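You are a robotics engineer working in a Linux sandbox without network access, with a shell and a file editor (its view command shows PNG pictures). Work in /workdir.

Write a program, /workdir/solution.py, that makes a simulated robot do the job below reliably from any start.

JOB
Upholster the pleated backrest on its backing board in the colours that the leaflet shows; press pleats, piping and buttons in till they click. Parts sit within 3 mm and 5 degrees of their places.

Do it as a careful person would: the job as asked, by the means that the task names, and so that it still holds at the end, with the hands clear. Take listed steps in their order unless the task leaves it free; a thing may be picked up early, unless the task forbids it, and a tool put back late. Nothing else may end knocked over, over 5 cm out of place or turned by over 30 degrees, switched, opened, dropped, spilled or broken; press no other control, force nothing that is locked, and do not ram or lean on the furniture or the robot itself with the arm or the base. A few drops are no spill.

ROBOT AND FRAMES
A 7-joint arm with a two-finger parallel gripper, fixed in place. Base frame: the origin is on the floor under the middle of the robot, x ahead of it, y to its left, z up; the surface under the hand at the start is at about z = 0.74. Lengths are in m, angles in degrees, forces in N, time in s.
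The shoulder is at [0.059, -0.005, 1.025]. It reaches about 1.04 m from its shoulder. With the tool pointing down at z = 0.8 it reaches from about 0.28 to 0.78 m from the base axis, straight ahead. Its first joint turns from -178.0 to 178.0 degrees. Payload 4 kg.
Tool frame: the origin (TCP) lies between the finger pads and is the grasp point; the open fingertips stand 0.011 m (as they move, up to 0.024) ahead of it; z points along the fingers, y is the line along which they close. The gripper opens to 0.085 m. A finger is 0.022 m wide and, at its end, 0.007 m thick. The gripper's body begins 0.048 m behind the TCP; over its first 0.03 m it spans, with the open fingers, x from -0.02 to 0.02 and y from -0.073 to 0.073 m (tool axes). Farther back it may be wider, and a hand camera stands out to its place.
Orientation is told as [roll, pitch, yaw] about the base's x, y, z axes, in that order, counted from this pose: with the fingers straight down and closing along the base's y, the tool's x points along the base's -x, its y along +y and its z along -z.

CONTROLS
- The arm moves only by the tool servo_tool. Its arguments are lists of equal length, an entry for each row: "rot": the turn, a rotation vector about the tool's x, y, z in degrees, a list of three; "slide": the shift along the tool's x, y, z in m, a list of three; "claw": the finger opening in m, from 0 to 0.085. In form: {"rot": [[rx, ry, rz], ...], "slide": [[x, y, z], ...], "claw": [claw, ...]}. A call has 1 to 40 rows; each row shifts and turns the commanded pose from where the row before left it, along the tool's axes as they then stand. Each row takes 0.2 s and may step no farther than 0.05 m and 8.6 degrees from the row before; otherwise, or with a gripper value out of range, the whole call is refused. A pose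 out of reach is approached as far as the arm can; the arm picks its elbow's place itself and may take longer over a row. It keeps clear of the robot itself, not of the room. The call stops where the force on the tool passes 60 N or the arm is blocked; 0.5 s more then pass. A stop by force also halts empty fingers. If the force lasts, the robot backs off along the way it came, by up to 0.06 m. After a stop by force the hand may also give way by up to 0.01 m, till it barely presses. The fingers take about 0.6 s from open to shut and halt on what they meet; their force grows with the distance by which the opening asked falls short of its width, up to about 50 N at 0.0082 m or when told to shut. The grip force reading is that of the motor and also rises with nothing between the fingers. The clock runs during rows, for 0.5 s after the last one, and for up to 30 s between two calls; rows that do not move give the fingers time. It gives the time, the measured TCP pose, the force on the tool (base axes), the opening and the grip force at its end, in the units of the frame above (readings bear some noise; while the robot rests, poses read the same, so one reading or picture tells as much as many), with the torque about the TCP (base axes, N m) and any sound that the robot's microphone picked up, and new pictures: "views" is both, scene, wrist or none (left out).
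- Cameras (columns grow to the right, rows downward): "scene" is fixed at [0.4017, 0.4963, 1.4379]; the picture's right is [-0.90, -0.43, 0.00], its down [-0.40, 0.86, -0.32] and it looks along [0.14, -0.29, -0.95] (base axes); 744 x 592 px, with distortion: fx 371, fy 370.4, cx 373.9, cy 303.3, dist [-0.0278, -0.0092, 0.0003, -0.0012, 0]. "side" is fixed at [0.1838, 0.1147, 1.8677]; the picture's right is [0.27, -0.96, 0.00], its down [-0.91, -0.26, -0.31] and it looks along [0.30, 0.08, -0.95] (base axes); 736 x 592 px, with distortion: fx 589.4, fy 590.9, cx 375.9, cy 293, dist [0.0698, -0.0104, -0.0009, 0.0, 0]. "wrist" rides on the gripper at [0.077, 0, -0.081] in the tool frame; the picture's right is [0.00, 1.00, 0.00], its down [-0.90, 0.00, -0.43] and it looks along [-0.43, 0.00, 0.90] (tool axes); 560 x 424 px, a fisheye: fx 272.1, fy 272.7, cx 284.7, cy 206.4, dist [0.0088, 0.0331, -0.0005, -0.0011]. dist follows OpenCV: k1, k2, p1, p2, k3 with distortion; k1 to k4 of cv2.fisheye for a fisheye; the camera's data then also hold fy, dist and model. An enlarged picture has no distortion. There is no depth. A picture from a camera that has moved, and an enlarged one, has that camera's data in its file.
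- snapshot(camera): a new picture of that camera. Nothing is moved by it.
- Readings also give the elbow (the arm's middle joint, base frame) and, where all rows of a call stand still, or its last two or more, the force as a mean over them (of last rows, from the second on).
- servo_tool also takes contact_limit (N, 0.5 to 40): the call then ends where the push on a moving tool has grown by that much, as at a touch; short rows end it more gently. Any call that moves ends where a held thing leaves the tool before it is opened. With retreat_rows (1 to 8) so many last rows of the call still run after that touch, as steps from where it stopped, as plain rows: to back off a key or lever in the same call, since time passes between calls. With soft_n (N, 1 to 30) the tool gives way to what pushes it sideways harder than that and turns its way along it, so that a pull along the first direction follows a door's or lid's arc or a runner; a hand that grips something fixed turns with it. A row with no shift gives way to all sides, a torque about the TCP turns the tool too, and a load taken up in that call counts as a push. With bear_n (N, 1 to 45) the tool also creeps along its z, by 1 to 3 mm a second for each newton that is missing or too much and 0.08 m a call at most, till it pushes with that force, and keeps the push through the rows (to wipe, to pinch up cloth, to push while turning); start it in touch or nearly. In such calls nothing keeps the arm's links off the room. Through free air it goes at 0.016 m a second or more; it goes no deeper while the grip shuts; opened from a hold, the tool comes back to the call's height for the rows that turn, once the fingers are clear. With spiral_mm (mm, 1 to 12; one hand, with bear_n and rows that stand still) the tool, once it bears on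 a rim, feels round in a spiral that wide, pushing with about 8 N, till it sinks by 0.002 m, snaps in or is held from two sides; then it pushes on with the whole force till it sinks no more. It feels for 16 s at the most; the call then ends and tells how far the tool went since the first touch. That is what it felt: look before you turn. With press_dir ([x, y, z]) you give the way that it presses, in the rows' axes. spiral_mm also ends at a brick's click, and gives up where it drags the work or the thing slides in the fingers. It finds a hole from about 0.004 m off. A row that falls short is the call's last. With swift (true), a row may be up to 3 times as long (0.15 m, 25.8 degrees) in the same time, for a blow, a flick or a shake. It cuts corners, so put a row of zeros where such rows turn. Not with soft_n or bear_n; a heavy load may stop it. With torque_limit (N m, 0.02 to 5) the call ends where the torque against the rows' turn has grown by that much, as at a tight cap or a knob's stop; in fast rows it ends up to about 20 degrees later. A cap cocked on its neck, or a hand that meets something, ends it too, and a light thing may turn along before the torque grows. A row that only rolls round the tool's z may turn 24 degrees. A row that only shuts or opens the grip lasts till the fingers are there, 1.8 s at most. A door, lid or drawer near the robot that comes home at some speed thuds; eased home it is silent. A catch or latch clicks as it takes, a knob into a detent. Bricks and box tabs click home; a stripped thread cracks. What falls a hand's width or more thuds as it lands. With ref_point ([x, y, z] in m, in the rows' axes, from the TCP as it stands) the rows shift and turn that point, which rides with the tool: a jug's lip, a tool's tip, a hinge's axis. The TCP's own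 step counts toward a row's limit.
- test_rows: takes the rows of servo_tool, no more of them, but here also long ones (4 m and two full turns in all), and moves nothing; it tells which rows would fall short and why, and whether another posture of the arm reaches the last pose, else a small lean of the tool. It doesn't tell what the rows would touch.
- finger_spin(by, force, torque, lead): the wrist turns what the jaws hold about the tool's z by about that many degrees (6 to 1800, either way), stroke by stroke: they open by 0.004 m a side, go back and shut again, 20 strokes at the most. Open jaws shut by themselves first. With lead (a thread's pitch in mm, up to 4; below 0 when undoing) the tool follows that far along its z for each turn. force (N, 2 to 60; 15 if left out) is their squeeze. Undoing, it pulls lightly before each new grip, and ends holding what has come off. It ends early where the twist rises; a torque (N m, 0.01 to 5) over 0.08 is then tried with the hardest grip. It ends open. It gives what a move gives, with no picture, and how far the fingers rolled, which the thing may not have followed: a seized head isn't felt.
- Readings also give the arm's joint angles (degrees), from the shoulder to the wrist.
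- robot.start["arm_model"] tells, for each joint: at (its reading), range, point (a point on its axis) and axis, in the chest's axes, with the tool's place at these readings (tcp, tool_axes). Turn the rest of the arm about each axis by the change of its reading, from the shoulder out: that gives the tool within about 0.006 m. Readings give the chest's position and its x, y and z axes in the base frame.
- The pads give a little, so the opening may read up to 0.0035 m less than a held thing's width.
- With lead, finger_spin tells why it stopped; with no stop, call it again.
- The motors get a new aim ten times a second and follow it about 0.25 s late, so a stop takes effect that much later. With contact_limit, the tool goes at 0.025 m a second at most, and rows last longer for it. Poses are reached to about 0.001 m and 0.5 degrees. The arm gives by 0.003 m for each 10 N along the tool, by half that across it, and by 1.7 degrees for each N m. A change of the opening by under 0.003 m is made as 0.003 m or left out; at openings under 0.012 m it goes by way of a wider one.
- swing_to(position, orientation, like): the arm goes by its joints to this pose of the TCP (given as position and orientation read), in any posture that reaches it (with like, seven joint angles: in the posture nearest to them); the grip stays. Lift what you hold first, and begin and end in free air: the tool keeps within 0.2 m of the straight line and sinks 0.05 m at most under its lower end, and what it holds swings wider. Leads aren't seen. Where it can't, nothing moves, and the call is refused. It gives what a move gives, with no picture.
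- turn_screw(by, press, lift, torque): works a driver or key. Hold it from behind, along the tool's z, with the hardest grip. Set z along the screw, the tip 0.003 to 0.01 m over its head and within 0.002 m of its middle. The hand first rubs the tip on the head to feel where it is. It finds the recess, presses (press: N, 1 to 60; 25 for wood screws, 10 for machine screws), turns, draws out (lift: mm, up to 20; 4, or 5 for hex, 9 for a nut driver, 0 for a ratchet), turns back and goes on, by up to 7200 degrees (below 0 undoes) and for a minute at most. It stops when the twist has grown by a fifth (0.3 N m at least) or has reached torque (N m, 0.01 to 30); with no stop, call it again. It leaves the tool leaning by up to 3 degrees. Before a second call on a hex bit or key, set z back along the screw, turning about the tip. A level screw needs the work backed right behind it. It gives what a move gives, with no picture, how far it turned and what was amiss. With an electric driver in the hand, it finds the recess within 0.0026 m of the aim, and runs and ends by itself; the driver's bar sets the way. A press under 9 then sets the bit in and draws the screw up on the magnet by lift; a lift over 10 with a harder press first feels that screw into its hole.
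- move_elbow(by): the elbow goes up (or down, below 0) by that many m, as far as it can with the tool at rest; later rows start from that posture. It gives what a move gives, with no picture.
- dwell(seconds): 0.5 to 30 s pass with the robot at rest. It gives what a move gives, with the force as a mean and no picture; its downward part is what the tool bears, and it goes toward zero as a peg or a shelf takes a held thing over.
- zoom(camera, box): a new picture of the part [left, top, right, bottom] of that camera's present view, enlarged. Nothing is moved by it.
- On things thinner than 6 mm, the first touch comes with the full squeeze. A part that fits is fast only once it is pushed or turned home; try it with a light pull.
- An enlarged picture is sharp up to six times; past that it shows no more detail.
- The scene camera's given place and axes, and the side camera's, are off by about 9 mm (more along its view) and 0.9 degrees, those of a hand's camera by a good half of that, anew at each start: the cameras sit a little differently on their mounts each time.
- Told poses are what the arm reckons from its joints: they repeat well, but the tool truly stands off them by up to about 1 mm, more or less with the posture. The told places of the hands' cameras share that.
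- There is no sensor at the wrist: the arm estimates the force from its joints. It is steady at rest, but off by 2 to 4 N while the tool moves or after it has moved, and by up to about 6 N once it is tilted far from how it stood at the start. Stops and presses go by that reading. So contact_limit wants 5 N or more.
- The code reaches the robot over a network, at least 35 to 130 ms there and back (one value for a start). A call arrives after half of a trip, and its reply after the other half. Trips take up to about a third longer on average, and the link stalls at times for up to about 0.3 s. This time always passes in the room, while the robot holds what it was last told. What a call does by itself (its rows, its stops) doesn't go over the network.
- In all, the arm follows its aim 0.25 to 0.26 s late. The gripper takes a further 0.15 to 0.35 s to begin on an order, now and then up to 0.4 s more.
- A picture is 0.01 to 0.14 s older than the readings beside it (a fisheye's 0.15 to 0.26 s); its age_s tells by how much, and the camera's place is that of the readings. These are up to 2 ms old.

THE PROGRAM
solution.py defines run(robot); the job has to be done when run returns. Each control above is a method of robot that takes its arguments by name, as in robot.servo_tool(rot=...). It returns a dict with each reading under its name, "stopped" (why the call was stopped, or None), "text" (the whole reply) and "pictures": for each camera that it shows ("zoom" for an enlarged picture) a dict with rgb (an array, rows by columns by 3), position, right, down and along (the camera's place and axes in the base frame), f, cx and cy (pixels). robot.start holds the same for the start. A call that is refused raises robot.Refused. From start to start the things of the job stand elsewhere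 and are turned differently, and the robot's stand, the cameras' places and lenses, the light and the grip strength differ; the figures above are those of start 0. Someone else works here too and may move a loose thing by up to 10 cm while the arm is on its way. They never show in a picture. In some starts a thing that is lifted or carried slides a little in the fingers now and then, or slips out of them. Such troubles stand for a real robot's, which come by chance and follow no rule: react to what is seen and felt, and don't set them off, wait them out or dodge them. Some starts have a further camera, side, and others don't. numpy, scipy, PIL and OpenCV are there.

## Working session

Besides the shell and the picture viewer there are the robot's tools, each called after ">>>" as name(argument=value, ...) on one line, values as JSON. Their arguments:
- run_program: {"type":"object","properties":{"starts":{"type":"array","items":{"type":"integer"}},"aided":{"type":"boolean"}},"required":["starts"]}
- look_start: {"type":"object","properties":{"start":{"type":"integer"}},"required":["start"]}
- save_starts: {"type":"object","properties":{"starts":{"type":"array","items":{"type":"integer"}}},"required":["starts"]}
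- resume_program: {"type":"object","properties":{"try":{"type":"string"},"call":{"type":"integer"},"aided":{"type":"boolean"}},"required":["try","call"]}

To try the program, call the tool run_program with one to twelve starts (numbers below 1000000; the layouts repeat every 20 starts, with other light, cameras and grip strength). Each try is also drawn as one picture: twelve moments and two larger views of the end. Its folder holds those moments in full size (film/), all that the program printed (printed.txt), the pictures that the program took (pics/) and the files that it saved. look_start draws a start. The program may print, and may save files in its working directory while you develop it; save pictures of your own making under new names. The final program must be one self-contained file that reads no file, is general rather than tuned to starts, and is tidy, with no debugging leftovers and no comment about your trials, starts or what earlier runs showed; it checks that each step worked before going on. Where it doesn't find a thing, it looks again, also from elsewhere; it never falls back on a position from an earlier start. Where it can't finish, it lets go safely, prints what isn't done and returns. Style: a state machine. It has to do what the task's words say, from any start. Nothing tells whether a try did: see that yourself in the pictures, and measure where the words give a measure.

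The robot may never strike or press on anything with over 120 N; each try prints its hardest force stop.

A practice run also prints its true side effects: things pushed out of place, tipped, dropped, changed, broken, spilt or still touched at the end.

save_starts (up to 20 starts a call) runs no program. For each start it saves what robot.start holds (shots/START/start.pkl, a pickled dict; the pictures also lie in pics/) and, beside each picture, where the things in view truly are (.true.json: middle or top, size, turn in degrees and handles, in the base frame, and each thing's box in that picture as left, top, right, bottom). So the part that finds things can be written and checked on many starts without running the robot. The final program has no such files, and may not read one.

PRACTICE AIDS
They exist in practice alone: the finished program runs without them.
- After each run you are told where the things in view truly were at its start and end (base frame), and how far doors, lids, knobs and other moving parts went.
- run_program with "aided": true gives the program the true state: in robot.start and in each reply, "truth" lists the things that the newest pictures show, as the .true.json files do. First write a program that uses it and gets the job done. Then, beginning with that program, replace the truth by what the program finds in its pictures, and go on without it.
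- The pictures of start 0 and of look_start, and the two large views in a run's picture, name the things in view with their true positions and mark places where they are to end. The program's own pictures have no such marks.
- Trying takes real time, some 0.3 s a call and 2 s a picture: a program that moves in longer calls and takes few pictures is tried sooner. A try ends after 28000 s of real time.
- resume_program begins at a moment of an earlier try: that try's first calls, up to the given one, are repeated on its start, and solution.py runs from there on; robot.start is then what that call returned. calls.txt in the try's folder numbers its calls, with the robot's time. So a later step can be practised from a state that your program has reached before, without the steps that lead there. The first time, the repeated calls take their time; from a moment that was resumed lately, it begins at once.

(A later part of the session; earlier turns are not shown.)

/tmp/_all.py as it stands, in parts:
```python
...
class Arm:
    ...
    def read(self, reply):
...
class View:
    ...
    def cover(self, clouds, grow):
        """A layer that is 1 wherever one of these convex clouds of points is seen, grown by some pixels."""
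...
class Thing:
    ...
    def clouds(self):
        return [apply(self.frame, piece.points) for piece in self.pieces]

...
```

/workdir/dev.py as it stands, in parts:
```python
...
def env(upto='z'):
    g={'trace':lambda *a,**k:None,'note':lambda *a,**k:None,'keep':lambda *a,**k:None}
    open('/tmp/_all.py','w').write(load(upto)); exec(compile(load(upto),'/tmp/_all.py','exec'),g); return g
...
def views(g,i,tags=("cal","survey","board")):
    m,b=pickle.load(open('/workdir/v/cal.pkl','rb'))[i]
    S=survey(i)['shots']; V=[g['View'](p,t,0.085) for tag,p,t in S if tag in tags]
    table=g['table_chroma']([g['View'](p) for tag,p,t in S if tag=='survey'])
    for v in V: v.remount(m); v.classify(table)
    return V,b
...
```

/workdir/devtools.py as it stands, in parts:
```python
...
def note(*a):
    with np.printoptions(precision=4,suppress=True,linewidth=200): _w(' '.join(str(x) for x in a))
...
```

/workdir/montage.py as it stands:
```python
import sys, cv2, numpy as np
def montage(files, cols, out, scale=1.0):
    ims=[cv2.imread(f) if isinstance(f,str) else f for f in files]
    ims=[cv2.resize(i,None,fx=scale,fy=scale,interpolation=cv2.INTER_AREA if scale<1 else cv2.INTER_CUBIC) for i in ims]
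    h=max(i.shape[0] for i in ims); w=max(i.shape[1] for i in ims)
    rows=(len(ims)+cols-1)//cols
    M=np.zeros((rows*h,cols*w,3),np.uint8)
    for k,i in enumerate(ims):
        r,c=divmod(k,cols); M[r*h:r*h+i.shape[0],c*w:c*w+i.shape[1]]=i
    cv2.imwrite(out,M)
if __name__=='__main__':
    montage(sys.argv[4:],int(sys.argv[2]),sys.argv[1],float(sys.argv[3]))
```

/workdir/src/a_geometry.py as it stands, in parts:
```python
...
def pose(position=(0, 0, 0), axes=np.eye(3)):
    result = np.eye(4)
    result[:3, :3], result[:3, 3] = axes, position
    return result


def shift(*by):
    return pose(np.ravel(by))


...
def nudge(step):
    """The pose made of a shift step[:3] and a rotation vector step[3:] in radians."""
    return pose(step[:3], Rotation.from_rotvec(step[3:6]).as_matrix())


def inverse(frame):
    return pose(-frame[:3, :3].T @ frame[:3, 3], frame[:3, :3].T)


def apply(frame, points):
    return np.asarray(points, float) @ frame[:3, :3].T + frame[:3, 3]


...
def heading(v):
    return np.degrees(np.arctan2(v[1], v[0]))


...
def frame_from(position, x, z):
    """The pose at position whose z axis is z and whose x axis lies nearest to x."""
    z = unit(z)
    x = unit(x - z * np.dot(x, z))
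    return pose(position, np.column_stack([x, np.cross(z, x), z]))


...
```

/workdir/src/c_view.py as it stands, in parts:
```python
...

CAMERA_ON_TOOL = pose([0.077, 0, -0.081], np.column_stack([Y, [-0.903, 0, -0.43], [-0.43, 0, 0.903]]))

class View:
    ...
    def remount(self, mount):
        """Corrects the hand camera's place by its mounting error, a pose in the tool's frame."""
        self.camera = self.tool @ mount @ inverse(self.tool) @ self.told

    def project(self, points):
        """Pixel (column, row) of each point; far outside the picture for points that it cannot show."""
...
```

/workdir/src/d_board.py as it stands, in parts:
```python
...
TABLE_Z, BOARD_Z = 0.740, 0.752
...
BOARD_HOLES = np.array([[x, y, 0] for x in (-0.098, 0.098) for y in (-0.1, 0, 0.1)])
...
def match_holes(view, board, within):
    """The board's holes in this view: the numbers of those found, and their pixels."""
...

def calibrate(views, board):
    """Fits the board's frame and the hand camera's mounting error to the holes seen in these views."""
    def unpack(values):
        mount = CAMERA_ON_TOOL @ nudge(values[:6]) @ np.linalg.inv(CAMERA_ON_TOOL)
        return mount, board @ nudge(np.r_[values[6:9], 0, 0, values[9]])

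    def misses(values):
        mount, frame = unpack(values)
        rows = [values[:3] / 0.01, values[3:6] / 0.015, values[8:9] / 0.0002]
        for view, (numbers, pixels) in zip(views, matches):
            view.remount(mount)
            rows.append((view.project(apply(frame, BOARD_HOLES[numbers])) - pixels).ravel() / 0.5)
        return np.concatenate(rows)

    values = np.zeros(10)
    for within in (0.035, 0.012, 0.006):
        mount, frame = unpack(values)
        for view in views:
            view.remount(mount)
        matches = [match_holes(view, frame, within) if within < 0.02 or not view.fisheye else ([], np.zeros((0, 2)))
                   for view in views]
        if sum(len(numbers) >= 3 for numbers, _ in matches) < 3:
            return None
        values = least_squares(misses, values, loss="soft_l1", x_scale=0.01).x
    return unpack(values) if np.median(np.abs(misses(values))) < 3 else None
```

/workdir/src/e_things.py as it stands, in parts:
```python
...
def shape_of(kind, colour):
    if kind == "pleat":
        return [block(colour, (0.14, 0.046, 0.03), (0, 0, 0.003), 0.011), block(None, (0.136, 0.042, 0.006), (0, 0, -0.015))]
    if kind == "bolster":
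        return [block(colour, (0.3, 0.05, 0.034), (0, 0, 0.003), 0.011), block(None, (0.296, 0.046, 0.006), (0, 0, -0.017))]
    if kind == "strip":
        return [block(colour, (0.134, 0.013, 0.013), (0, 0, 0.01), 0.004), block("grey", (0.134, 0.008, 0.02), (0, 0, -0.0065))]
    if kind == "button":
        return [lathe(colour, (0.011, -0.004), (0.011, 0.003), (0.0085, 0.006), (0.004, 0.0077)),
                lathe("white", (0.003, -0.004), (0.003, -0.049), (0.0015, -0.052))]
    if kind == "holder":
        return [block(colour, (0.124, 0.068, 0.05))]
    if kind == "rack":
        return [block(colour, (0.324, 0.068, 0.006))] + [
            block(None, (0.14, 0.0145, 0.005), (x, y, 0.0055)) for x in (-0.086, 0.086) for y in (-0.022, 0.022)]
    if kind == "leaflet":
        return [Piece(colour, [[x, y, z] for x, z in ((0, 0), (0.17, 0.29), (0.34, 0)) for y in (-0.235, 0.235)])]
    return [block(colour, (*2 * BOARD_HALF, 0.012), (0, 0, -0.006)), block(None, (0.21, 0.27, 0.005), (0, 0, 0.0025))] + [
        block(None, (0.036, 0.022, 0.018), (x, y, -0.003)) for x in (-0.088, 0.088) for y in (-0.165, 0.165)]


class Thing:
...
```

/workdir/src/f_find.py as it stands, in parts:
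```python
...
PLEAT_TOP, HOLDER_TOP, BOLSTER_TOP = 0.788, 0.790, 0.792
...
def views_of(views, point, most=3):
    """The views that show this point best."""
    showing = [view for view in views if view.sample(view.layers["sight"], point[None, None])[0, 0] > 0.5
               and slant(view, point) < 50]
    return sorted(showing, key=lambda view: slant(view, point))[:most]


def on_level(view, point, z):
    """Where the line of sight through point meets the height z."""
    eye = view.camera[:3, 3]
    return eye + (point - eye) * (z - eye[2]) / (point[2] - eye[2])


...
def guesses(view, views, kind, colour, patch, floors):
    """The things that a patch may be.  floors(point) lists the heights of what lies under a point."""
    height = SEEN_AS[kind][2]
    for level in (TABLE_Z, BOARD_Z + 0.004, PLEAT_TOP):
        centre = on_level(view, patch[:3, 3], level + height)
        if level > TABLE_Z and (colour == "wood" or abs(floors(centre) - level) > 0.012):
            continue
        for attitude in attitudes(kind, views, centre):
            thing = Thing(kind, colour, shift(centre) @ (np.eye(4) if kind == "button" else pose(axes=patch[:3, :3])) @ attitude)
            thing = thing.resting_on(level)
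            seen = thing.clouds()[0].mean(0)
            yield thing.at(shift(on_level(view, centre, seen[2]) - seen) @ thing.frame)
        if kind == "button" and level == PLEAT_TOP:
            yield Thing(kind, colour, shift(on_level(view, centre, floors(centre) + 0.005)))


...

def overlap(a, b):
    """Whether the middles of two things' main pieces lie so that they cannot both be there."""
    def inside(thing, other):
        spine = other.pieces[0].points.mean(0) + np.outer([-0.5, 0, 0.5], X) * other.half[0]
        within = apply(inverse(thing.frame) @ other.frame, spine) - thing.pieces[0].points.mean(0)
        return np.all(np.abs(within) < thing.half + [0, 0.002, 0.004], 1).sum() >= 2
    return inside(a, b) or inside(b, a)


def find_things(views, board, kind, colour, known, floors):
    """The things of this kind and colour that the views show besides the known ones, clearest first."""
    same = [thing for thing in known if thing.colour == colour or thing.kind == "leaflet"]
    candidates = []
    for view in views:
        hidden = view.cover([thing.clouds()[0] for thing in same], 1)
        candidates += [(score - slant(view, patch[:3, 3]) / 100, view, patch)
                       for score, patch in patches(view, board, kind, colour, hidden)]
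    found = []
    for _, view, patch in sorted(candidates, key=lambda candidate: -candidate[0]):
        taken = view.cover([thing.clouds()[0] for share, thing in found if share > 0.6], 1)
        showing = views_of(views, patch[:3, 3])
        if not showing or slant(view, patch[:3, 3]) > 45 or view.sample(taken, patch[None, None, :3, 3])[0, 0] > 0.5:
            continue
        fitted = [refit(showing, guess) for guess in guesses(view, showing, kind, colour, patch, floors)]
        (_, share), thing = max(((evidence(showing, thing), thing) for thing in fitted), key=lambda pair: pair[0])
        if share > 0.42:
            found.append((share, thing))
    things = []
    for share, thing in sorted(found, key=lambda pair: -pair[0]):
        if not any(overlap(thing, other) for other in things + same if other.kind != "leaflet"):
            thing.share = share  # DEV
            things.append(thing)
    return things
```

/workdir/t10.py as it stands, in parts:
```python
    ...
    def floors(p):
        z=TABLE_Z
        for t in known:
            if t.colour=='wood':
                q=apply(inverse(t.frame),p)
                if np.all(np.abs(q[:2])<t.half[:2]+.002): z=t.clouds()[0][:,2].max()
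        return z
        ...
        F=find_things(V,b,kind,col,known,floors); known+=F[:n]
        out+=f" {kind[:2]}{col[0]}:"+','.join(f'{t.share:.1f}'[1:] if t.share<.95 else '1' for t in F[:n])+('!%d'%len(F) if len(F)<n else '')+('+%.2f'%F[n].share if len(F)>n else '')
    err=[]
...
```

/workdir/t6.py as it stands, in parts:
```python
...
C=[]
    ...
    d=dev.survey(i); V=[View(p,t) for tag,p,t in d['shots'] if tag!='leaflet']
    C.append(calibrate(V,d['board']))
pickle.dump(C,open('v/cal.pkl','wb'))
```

```bash
cd /workdir; python3 - <<'E'
s=open('src/d_board.py').read()
a=s.index("def calibrate")
s=s[:a]+'''def calibrate(views, board):
    """Fits the hand camera's mounting error and the board's frame to the holes seen in these views,
    allowing each view the small error of the arm's own reckoning.  None if they do not agree."""
    def place(values):
        mount = CAMERA_ON_TOOL @ nudge(values[:6]) @ inverse(CAMERA_ON_TOOL)
        for view, error in zip(views, values[9:].reshape(-1, 6)):
            view.remount(nudge(error) @ mount)
        return mount, board @ nudge([values[6], values[7], 0, 0, 0, values[8]])

    def misses(values):
        frame = place(values)[1]
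        return np.concatenate([(view.project(apply(frame, BOARD_HOLES[numbers])) - pixels).ravel() / 0.3
                               for view, (numbers, pixels) in zip(views, matches)] + [values / spread])

    spread = np.r_[[0.01] * 3, [0.012] * 3, [1] * 3, ([0.0008] * 3 + [0.002] * 3) * len(views)]
    values = np.zeros(len(spread))
    for within in (0.035, 0.012):
        frame = place(values)[1]
        matches = [match_holes(view, frame, within) for view in views]
        matches = [(numbers, pixels) if len(numbers) > 2 and (within < 0.02 or not view.fisheye) else ([], np.zeros((0, 2)))
                   for view, (numbers, pixels) in zip(views, matches)]
        if sum(len(numbers) > 0 for numbers, _ in matches) < 2:
            return None
        values = least_squares(misses, values, loss="soft_l1", x_scale=np.minimum(spread, 0.01), max_nfev=25).x
    note("calibration", values[:6], "views", np.abs(values[9:].reshape(-1, 6)[:, :3]).max(1), [len(n) for n, _ in matches])  # DEV
    return place(values) if np.median(np.abs(misses(values))) < 2 else None


'''
open('src/d_board.py','w').write(s)
s=open('src/a_geometry.py').read()
open('src/a_geometry.py','w').write(s)
s=open('src/c_view.py').read()
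s=s.replace("CAMERA_ON_TOOL = pose([0.077, 0, -0.081], np.column_stack([Y, [-0.903, 0, -0.43], [-0.43, 0, 0.903]]))","CAMERA_ON_TOOL = frame_from([0.077, 0, -0.081], Y, [-0.43, 0, 0.903])")
open('src/c_view.py','w').write(s)
s=open('src/f_find.py').read()
s=s.replace('''    for level in (TABLE_Z, BOARD_Z + 0.004, PLEAT_TOP):
        centre = on_level(view, patch[:3, 3], level + height)
        if level > TABLE_Z and (colour == "wood" or abs(floors(centre) - level) > 0.012):
            continue
''','''    levels = {TABLE_Z} | {round(floors(on_level(view, patch[:3, 3], z + height)), 3) for z in (BOARD_Z, PLEAT_TOP)}
    for level in [TABLE_Z] if colour == "wood" else levels:
        centre = on_level(view, patch[:3, 3], level + height)
''').replace('''        if kind == "button" and level == PLEAT_TOP:
            yield Thing(kind, colour, shift(on_level(view, centre, floors(centre) + 0.005)))''','''        if kind == "button" and level > PLEAT_TOP:
            yield Thing(kind, colour, shift(on_level(view, centre, level + 0.005)))''')
open('src/f_find.py','w').write(s)
s=open('src/e_things.py').read()
s=s.replace("(0.324, 0.068, 0.006)","(0.328, 0.068, 0.006)")
open('src/e_things.py','w').write(s)
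s=open('t6.py').read()
s=s.replace("    C.append(calibrate(V,d['board']))","    C.append(calibrate(V,d['board'])); print(i,(C[-1][1][:2,3]*1000).round(1),round(heading(C[-1][1][:3,0]),2),end='; ')")
open('t6.py','w').write(s)
s=open('t10.py').read()
s=s.replace("    err=[]","    err=[]+X_").replace("    out=''\n","    out=''; X_=[]\n").replace("        out+=f\" {kind","        X_+=[f'F{kind[:2]}{apply(inverse(b),t.centre)*100}'.replace(' ',',') for t in F[n:n+1] if t.share>.56]\n        out+=f\" {kind")
open('t10.py','w').write(s)
E
export OMP_NUM_THREADS=1 OPENBLAS_NUM_THREADS=1; time python3 t6.py;  python3 t10.py 3 6 8 10 13 14| sed 's/ how:1//; s/ plt:1,1//; s/ plb:1//'
```

```text
0 [575.9 195.2] 44.93; 1 [ 494.9 -218.7] 0.03; 2 [503.9 264.7] 44.99; 3 [433.6 336.4] 45.02; 4 [496.1 -20.6] -0.06; 5 [495.7 -20.1] 0.06; 6 [545.1 -71.4] -0.02; 7 [495.6 -21.1] -0.02; 8 [ 493.9 -219.9] 0.05; 9 [496.5  79.5] -0.14; 10 [ 547.3 -168.7] 0.03; 11 [575.3 193.8] 44.96; 12 [544.4  31.1] -0.01; 13 [ 336.5 -363.2] -45.05; 14 [504.8 263.8] 45.01; 15 [597.3 -18.8] 0.04; 16 [505.2 266.9] 45.08; 17 [ 493.6 -120.9] 0.02; 18 [434.6 335.5] 45.0; 19 [ 336.1 -365.2] -44.97; 3 8s +0.47 raw:.8 bow:1,1+0.46 plw:1,1+0.71 str:1,1,.9,.9+0.60 bub:1,1,1,1,.9,.7+0.49 Fpl[,17.4,-14.7,,,1.1] Fst[,-2.2,-38.6,,,1.,]
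6 8s  raw:.7 bow:1,.9+0.64 plw:1,.9+0.64 str:1,1,1,.9+0.59 bub:1,1,1,1,.8,.8 Fbo[-19.7,,20.7,,,0.8] Fpl[,16.5,-14.,,,,1.1] Fst[,-0.,,-38.6,,,1.1]
8 8s +0.56 raw:.9 bow:1,1+0.53 plw:1,1+0.73 str:1,.9,.9,.8 bub:1,1,1,1,.9,.9+0.46 Fho[,,3.8,-40.7,,,1.3] Fpl[17.1,14.4,,0.6] strip[ 2.5  0.7 -3.2]tilt96-12
10 8s  raw:1 bow:1,1+0.45 plw:1,1+0.67 str:.9,.8,.8,.8 bub:1,1,1,1,.9,.7 Fpl[,17.1,-13.,,,,1.1] button[ 4.2 -4.4  6.1]tilt67+14 strip[ 3.7  1.7 -0.6]tilt82+2
13 8s +0.45 raw:.7 bow:1,1+0.45 plw:.8,.6+0.56+0.49 str:1,1,1,1+0.60 bub:1,1,1,1,.8,.6+0.45 Fpl[-17.3,,16.,,,,0.6] Fst[,-3.,,-38.6,,,1.1] pleat[132.5 101.9   0.2]tilt0+0
14 8s +0.52 raw:.8 bow:1,.9 plw:1,1+0.74 str:1,1,.9,.9+0.49 bub:1,1,1,.9,.9,.5+0.48 Fpl[,17.,,-13.9,,,1.1] button[ -2.8 -11.3   5.3]tilt69+12
real	0m22.164s
user	0m21.906s
sys	0m0.228s
```

```bash
cd /workdir; python3 - <<'E'
s=open('src/f_find.py').read()
a=s.index("def overlap"); b=s.index("def find_things")
s=s[:a]+'''def own_share(view, thing, others):
    """How much of the thing's main piece shows its colour in this view and is not one of the others."""
    area = view.cover(thing.clouds()[:1], 0) * view.layers["sight"]
    free = 1 - view.cover([other.clouds()[0] for other in others], 0)
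    return (area * free * view.layers[thing.colour]).sum() / (area.sum() + 20)


'''+s[b:]
s=s.replace("        if not any(overlap(thing, other) for other in things + same if other.kind != \"leaflet\"):","        shares = [own_share(view, thing, things + same) for view in views_of(views, thing.centre)]\n        if max(shares, default=0) > 0.55:")
s=s.replace("        taken = view.cover([thing.clouds()[0] for share, thing in found if share > 0.6], 1)","        taken = view.cover([thing.clouds()[0] for thing in same + [thing for share, thing in found if share > 0.7]], 1)")
open('src/f_find.py','w').write(s)
E
cat > t11.py <<'E'
import dev,pickle,sys,time
globals().update(dev.env('f'))
from montage import montage
ims=[]
for i in (13,10):
    V,b=dev.views(globals(),i,['survey'])
    for v in V:
        if apply(inverse(b),v.camera[:3,3])[1]>0.1 and apply(inverse(b),v.camera[:3,3])[1]<0.33:
            ims+=[v.rgb[:330,:,::-1].astype(np.uint8),(np.dstack([v.layers['blue'],v.layers['green']*.5,v.layers['white']])*255).astype(np.uint8)[:330]]
montage(ims,2,'v/w.png',1.2)
E
python3 t11.py
```

```text
(no output)
```

View /workdir/v/w.png

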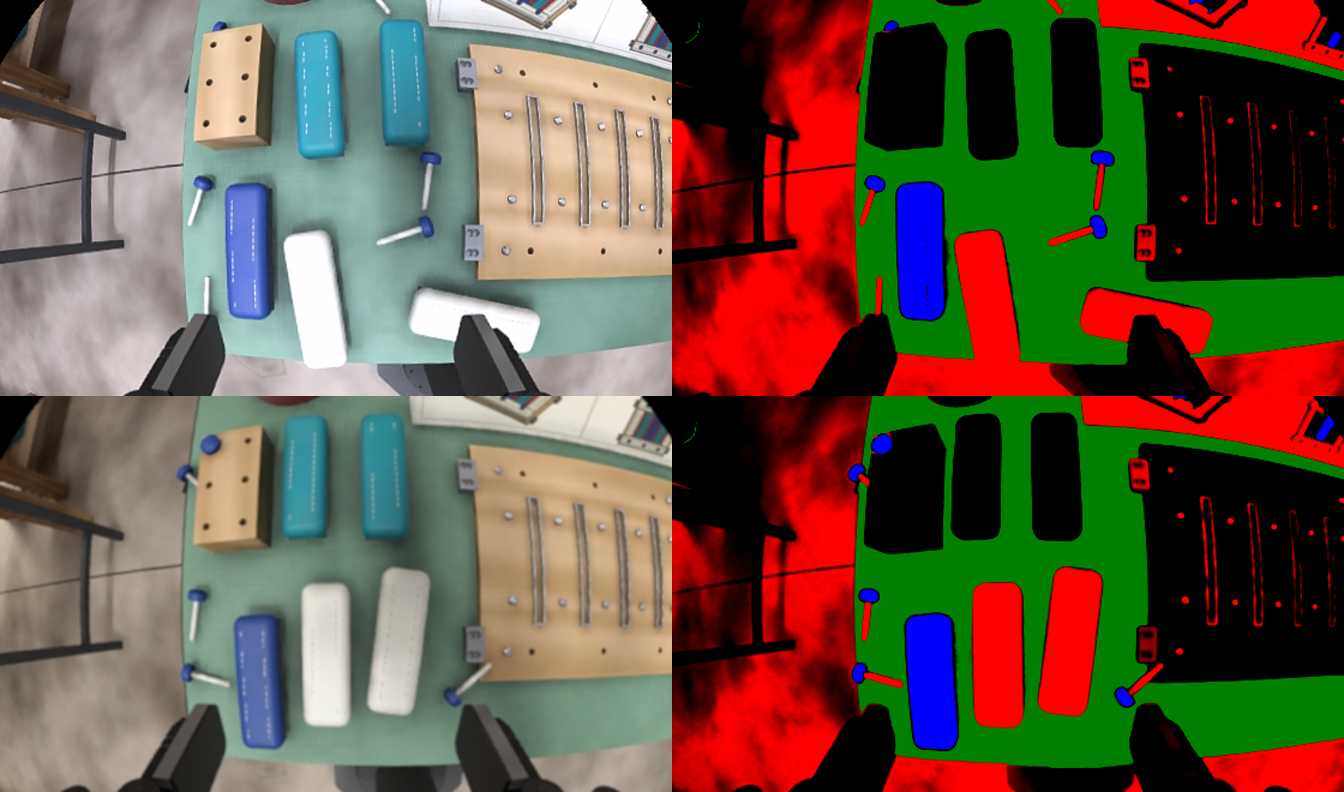

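```bash
cd /workdir && ls && wc -l src/*.py
```

```text
ba0.py
build.py
cstat.py
dev.py
devtools.py
exp_button.py
kin.py
lib0.py
lib1.py
lib2.py
montage.py
pics
runs
shots
solution.py
src
start0
t1.py
t10.py
t11.py
t2.py
t3.py
t4.py
t5.py
t6.py
t7.py
t8.py
t9.py
v
x_survey.py
   82 src/a_geometry.py
  186 src/b_arm.py
  112 src/c_view.py
  103 src/d_board.py
  144 src/e_things.py
  147 src/f_find.py
  774 total
```

```bash
cd /workdir && cat src/a_geometry.py src/b_arm.py
```

```text
"""Upholsters the pleated backrest: pleats, piping, bolsters and buttons, in the leaflet's order."""
import copy
import itertools

import cv2
import numpy as np
from scipy import ndimage
from scipy.optimize import least_squares
from scipy.spatial.transform import Rotation

# ---------------------------------------------------------------------------------------------
# Geometry.  Lengths are in m and angles in degrees; a pose is a 4 x 4 matrix in the base frame.
# ---------------------------------------------------------------------------------------------

X, Y, Z = np.eye(3)
TOOL_DOWN = np.diag([-1.0, 1.0, -1.0])


def unit(v):
    return np.asarray(v, float) / (np.linalg.norm(v) + 1e-12)


def pose(position=(0, 0, 0), axes=np.eye(3)):
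    result = np.eye(4)
    result[:3, :3], result[:3, 3] = axes, position
    return result


def shift(*by):
    return pose(np.ravel(by))


def turn(axis, degrees):
    return pose(axes=Rotation.from_rotvec(unit(axis) * np.radians(degrees)).as_matrix())


def nudge(step):
    """The pose made of a shift step[:3] and a rotation vector step[3:] in radians."""
    return pose(step[:3], Rotation.from_rotvec(step[3:6]).as_matrix())


def inverse(frame):
    return pose(-frame[:3, :3].T @ frame[:3, 3], frame[:3, :3].T)


def apply(frame, points):
    return np.asarray(points, float) @ frame[:3, :3].T + frame[:3, 3]


def rotation_between(a, b):
    """The rotation vector, in a's axes and in radians, that turns pose a into pose b."""
    return Rotation.from_matrix(a[:3, :3].T @ b[:3, :3]).as_rotvec()


def angle_between(a, b):
    return np.degrees(np.arccos(np.clip(unit(a) @ unit(b), -1, 1)))


def heading(v):
    return np.degrees(np.arctan2(v[1], v[0]))


def blend(a, b, share):
    axes = a[:3, :3] @ Rotation.from_rotvec(share * rotation_between(a, b)).as_matrix()
    return pose(a[:3, 3] + share * (b[:3, 3] - a[:3, 3]), axes)


def frame_from(position, x, z):
    """The pose at position whose z axis is z and whose x axis lies nearest to x."""
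    z = unit(z)
    x = unit(x - z * np.dot(x, z))
    return pose(position, np.column_stack([x, np.cross(z, x), z]))


def grid(*ranges):
    return np.stack(np.meshgrid(*ranges, indexing="ij"), -1)


class Trouble(Exception):
    """A step did not work out; the text says which."""


# ---------------------------------------------------------------------------------------------
# The arm
# ---------------------------------------------------------------------------------------------

ROW_SHIFT, ROW_TURN, MOST_ROWS = 0.045, 8.0, 40
WRIST_TO_TCP, ARM_LENGTH = 0.309, 0.728
OPEN = 0.085


def tip_reach(opening):
    """How far the fingertips stand ahead of the TCP at this opening."""
    return np.sqrt(0.0575 ** 2 - (opening / 2 - 0.0057) ** 2) - 0.0335


def finger_pieces(opening):
    """The corners of convex pieces, in the tool's frame, that make up the fingers and the palm."""
    inner, tip = opening / 2, tip_reach(opening)
    sections = [(tip, 0.011, inner, inner + 0.0075), (tip - 0.012, 0.011, inner, inner + 0.009),
                (tip - 0.036, 0.0135, inner, inner + 0.026), (tip - 0.046, 0.0195, inner, inner + 0.032),
                (-0.05, 0.02, 0.0, max(inner + 0.032, 0.056)), (-0.078, 0.02, 0.0, max(inner + 0.03, 0.062))]
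    return [np.array([[x, side * y, z] for z, half, near, far in pair for x in (-half, half) for y in (near, far)])
            for pair in zip(sections, sections[1:]) for side in (-1, 1)]


class Kinematics:
    """The arm's model, used to tell beforehand which poses and paths it can take."""

    def __init__(self, start):
        model, chest = start["arm_model"], np.array(start["chest position"])
        self.zero, self.range = np.radians(model["at"]), np.radians(model["range"])
        self.points = np.array(model["point"]) + chest
        self.axes = np.array([unit(axis) for axis in model["axis"]])
        self.cross = np.array([np.cross(axis, -np.eye(3)) for axis in self.axes])
        self.tool = pose(np.array(model["tcp"]) + chest, np.array(model["tool_axes"]).T)
        self.shoulder = self.points[1] * [1, 0, 1]

    def forward(self, joints):
        """The tool's pose, and a point on each joint's axis with its direction."""
        angle = (joints - self.zero)[:, None, None]
        turns = np.eye(3) + np.sin(angle) * self.cross + (1 - np.cos(angle)) * self.cross @ self.cross
        axes, origin, points, directions = np.eye(3), np.zeros(3), [], []
        for point, axis, step in zip(self.points, self.axes, turns):
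            points.append(axes @ point + origin)
            directions.append(axes @ axis)
            axes = axes @ step
            origin = points[-1] - axes @ point
        return pose(origin, axes) @ self.tool, np.array(points), np.array(directions)

    def follow(self, goal, joints, steps=12):
        """Joint angles near these that reach goal, or None."""
        low, high = self.range[:, 0] + 0.04, self.range[:, 1] - 0.04
        for count in range(steps):
            tool, points, axes = self.forward(joints)
            miss = np.r_[goal[:3, 3] - tool[:3, 3], 0.3 * tool[:3, :3] @ rotation_between(tool, goal)]
            if np.linalg.norm(miss) < 0.001 and count >= steps // 4:
                return joints
            jacobian = np.vstack([np.cross(axes, tool[:3, 3] - points).T, 0.3 * axes.T])
            solver = jacobian.T @ np.linalg.inv(jacobian @ jacobian.T + 1e-4 * np.eye(6))
            wish = np.maximum(0, low + 0.4 - joints) - np.maximum(0, joints - high + 0.4)
            wish[2] -= 0.15 * joints[2]
            step = solver @ miss + (wish - solver @ jacobian @ wish) * (count < 0.7 * steps)
            joints = np.clip(joints + step / max(1, np.abs(step).max() / 0.3), low, high)
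        return None

    def strain(self, joints):
        """Zero for an easy posture; it grows as the elbow swings out or a joint nears its stop."""
        room = np.minimum(joints - self.range[:, 0], self.range[:, 1] - joints)
        return abs(joints[2]) + 4 * np.maximum(0, 0.4 - room).sum() + 3 * max(0, 0.35 - abs(joints[5]))

    def in_reach(self, goal):
        return 0.27 < np.linalg.norm(goal[:3, 3] - WRIST_TO_TCP * goal[:3, 2] - self.shoulder) < ARM_LENGTH

    def posture(self, goal):
        """The easiest joint angles that reach goal, or None."""
        if not self.in_reach(goal):
            return None
        wrist = goal[:3, 3] - WRIST_TO_TCP * goal[:3, 2] - self.shoulder
        seed = np.array([np.arctan2(wrist[1], wrist[0]), 0.7, 0, 1.4, 0, 1.0, 0])
        roll = rotation_between(self.forward(seed)[0], goal)[2]
        roll *= np.sign(self.axes[6] @ self.tool[:3, 2])
        rolls = [roll] if abs(roll) < 1.8 else [2.3, -2.3]
        found = [self.follow(goal, np.r_[seed[:6], last], 40) for last in rolls]
        return min((joints for joints in found if joints is not None), key=self.strain, default=None)

    def track(self, path, joints):
        """The postures along a path of poses, or None where the arm cannot follow it."""
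        postures = []
        for goal in path:
            reached = self.follow(goal, joints)
            if reached is None or np.abs(reached - joints).max() > 0.9:
                return None
            joints = reached
            postures.append(joints)
        return postures


def line(start, goal, step=ROW_SHIFT):
    """Poses from start (left out) to goal, close enough for one row each."""
    rows = max(np.linalg.norm(goal[:3, 3] - start[:3, 3]) / step,
               np.degrees(np.linalg.norm(rotation_between(start, goal))) / ROW_TURN)
    rows = max(1, int(np.ceil(rows)))
    return [blend(start, goal, (row + 1) / rows) for row in range(rows)]


def sweep(start, goal, corners, long_way):
    """Poses from start over the corners to goal, spinning about the vertical one way or the other."""
    twist = Rotation.from_matrix(goal[:3, :3] @ start[:3, :3].T).as_quat()
    spin = (np.degrees(2 * np.arctan2(twist[2], twist[3])) + 180) % 360 - 180
    spin -= 360 * np.sign(spin) * long_way
    leant = turn(Z, -spin) @ goal
    stops = np.array([start[:3, 3], *corners, goal[:3, 3]])
    length = np.r_[0, np.cumsum(np.linalg.norm(np.diff(stops, axis=0), axis=1) + 1e-9)]
    angle = np.hypot(spin, np.degrees(np.linalg.norm(rotation_between(start, leant))))
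    rows = int(np.ceil(max(length[-1] / ROW_SHIFT, angle / ROW_TURN)))
    return [pose([np.interp(share * length[-1], length, axis) for axis in stops.T],
                 (turn(Z, share * spin) @ blend(start, leant, share))[:3, :3])
            for share in np.linspace(0, 1, rows + 1)[1:]]


class Arm:
    """Sends motions to the robot and keeps its latest readings."""

    def __init__(self, robot):
        self.robot, self.model, self.claw = robot, Kinematics(robot.start), OPEN
        self.snaps = 0
        self.read(robot.start)

    def read(self, reply):
        lean = Rotation.from_euler("xyz", reply["orientation"], degrees=True).as_matrix()
        self.tool = pose(reply["position"], lean @ TOOL_DOWN)
        self.joints = np.radians(reply["joint angles"])
        self.gap, self.force = reply["finger_gap"], np.array(reply["wrist_force"])
        self.stopped = reply["stopped"]
        self.snaps += "snap" in reply["text"]
        trace(self, reply)  # DEV

    def run(self, path, claw=None, rest=0, **options):
        """Follows a path of poses, then stands still for so many rows.  False if it was stopped."""
        self.claw = self.claw if claw is None else float(np.clip(claw, 0, OPEN))
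        path = list(path) + [path[-1]] * rest
        while path:
            rows, path = path[:MOST_ROWS], path[MOST_ROWS:]
            steps = [inverse(a) @ b for a, b in zip([self.tool] + rows, rows)]
            if np.linalg.norm(steps[0][:3, 3]) > 0.049 or np.linalg.norm(rotation_between(self.tool, rows[0])) > 0.148:
                path = line(self.tool, rows[0]) + rows[1:] + path
                continue
            self.read(self.robot.servo_tool(
                rot=[np.degrees(rotation_between(np.eye(4), step)).round(4).tolist() for step in steps],
                slide=[step[:3, 3].round(6).tolist() for step in steps], claw=[self.claw] * len(steps), **options))
            if self.stopped:
                return False
        return True

    def move(self, goal, claw=None, rest=0, step=ROW_SHIFT, **options):
        return self.run(line(self.tool, goal, step), claw, rest, **options)

    def settle(self, goal):
        """Moves to goal and takes up what the arm falls short by."""
        if not self.move(goal, rest=1):
            return False
        return self.miss(goal) < 0.0005 or self.move(goal, rest=1)

    def feel(self, goal, limit=6):
        """Moves gently to goal; True if something was touched on the way."""
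        return not self.move(goal, step=0.005, contact_limit=limit)

    def set_fingers(self, opening):
        self.run([self.tool], opening)

    def bear(self, force, rows=5, **options):
        self.run([self.tool] * rows, bear_n=force, **options)

    def swing(self, goal, joints):
        lean = Rotation.from_matrix(goal[:3, :3] @ TOOL_DOWN).as_euler("xyz", degrees=True)
        try:
            self.read(self.robot.swing_to(position=goal[:3, 3].tolist(), orientation=lean.tolist(),
                                          like=np.degrees(joints).tolist()))
        except self.robot.Refused:
            return False
        return not self.stopped

    def miss(self, goal):
        """How far the tool is from goal, a turn counting as the shift it gives 0.1 m away."""
        return np.linalg.norm(goal[:3, 3] - self.tool[:3, 3]) + 0.1 * np.linalg.norm(rotation_between(self.tool, goal))
```

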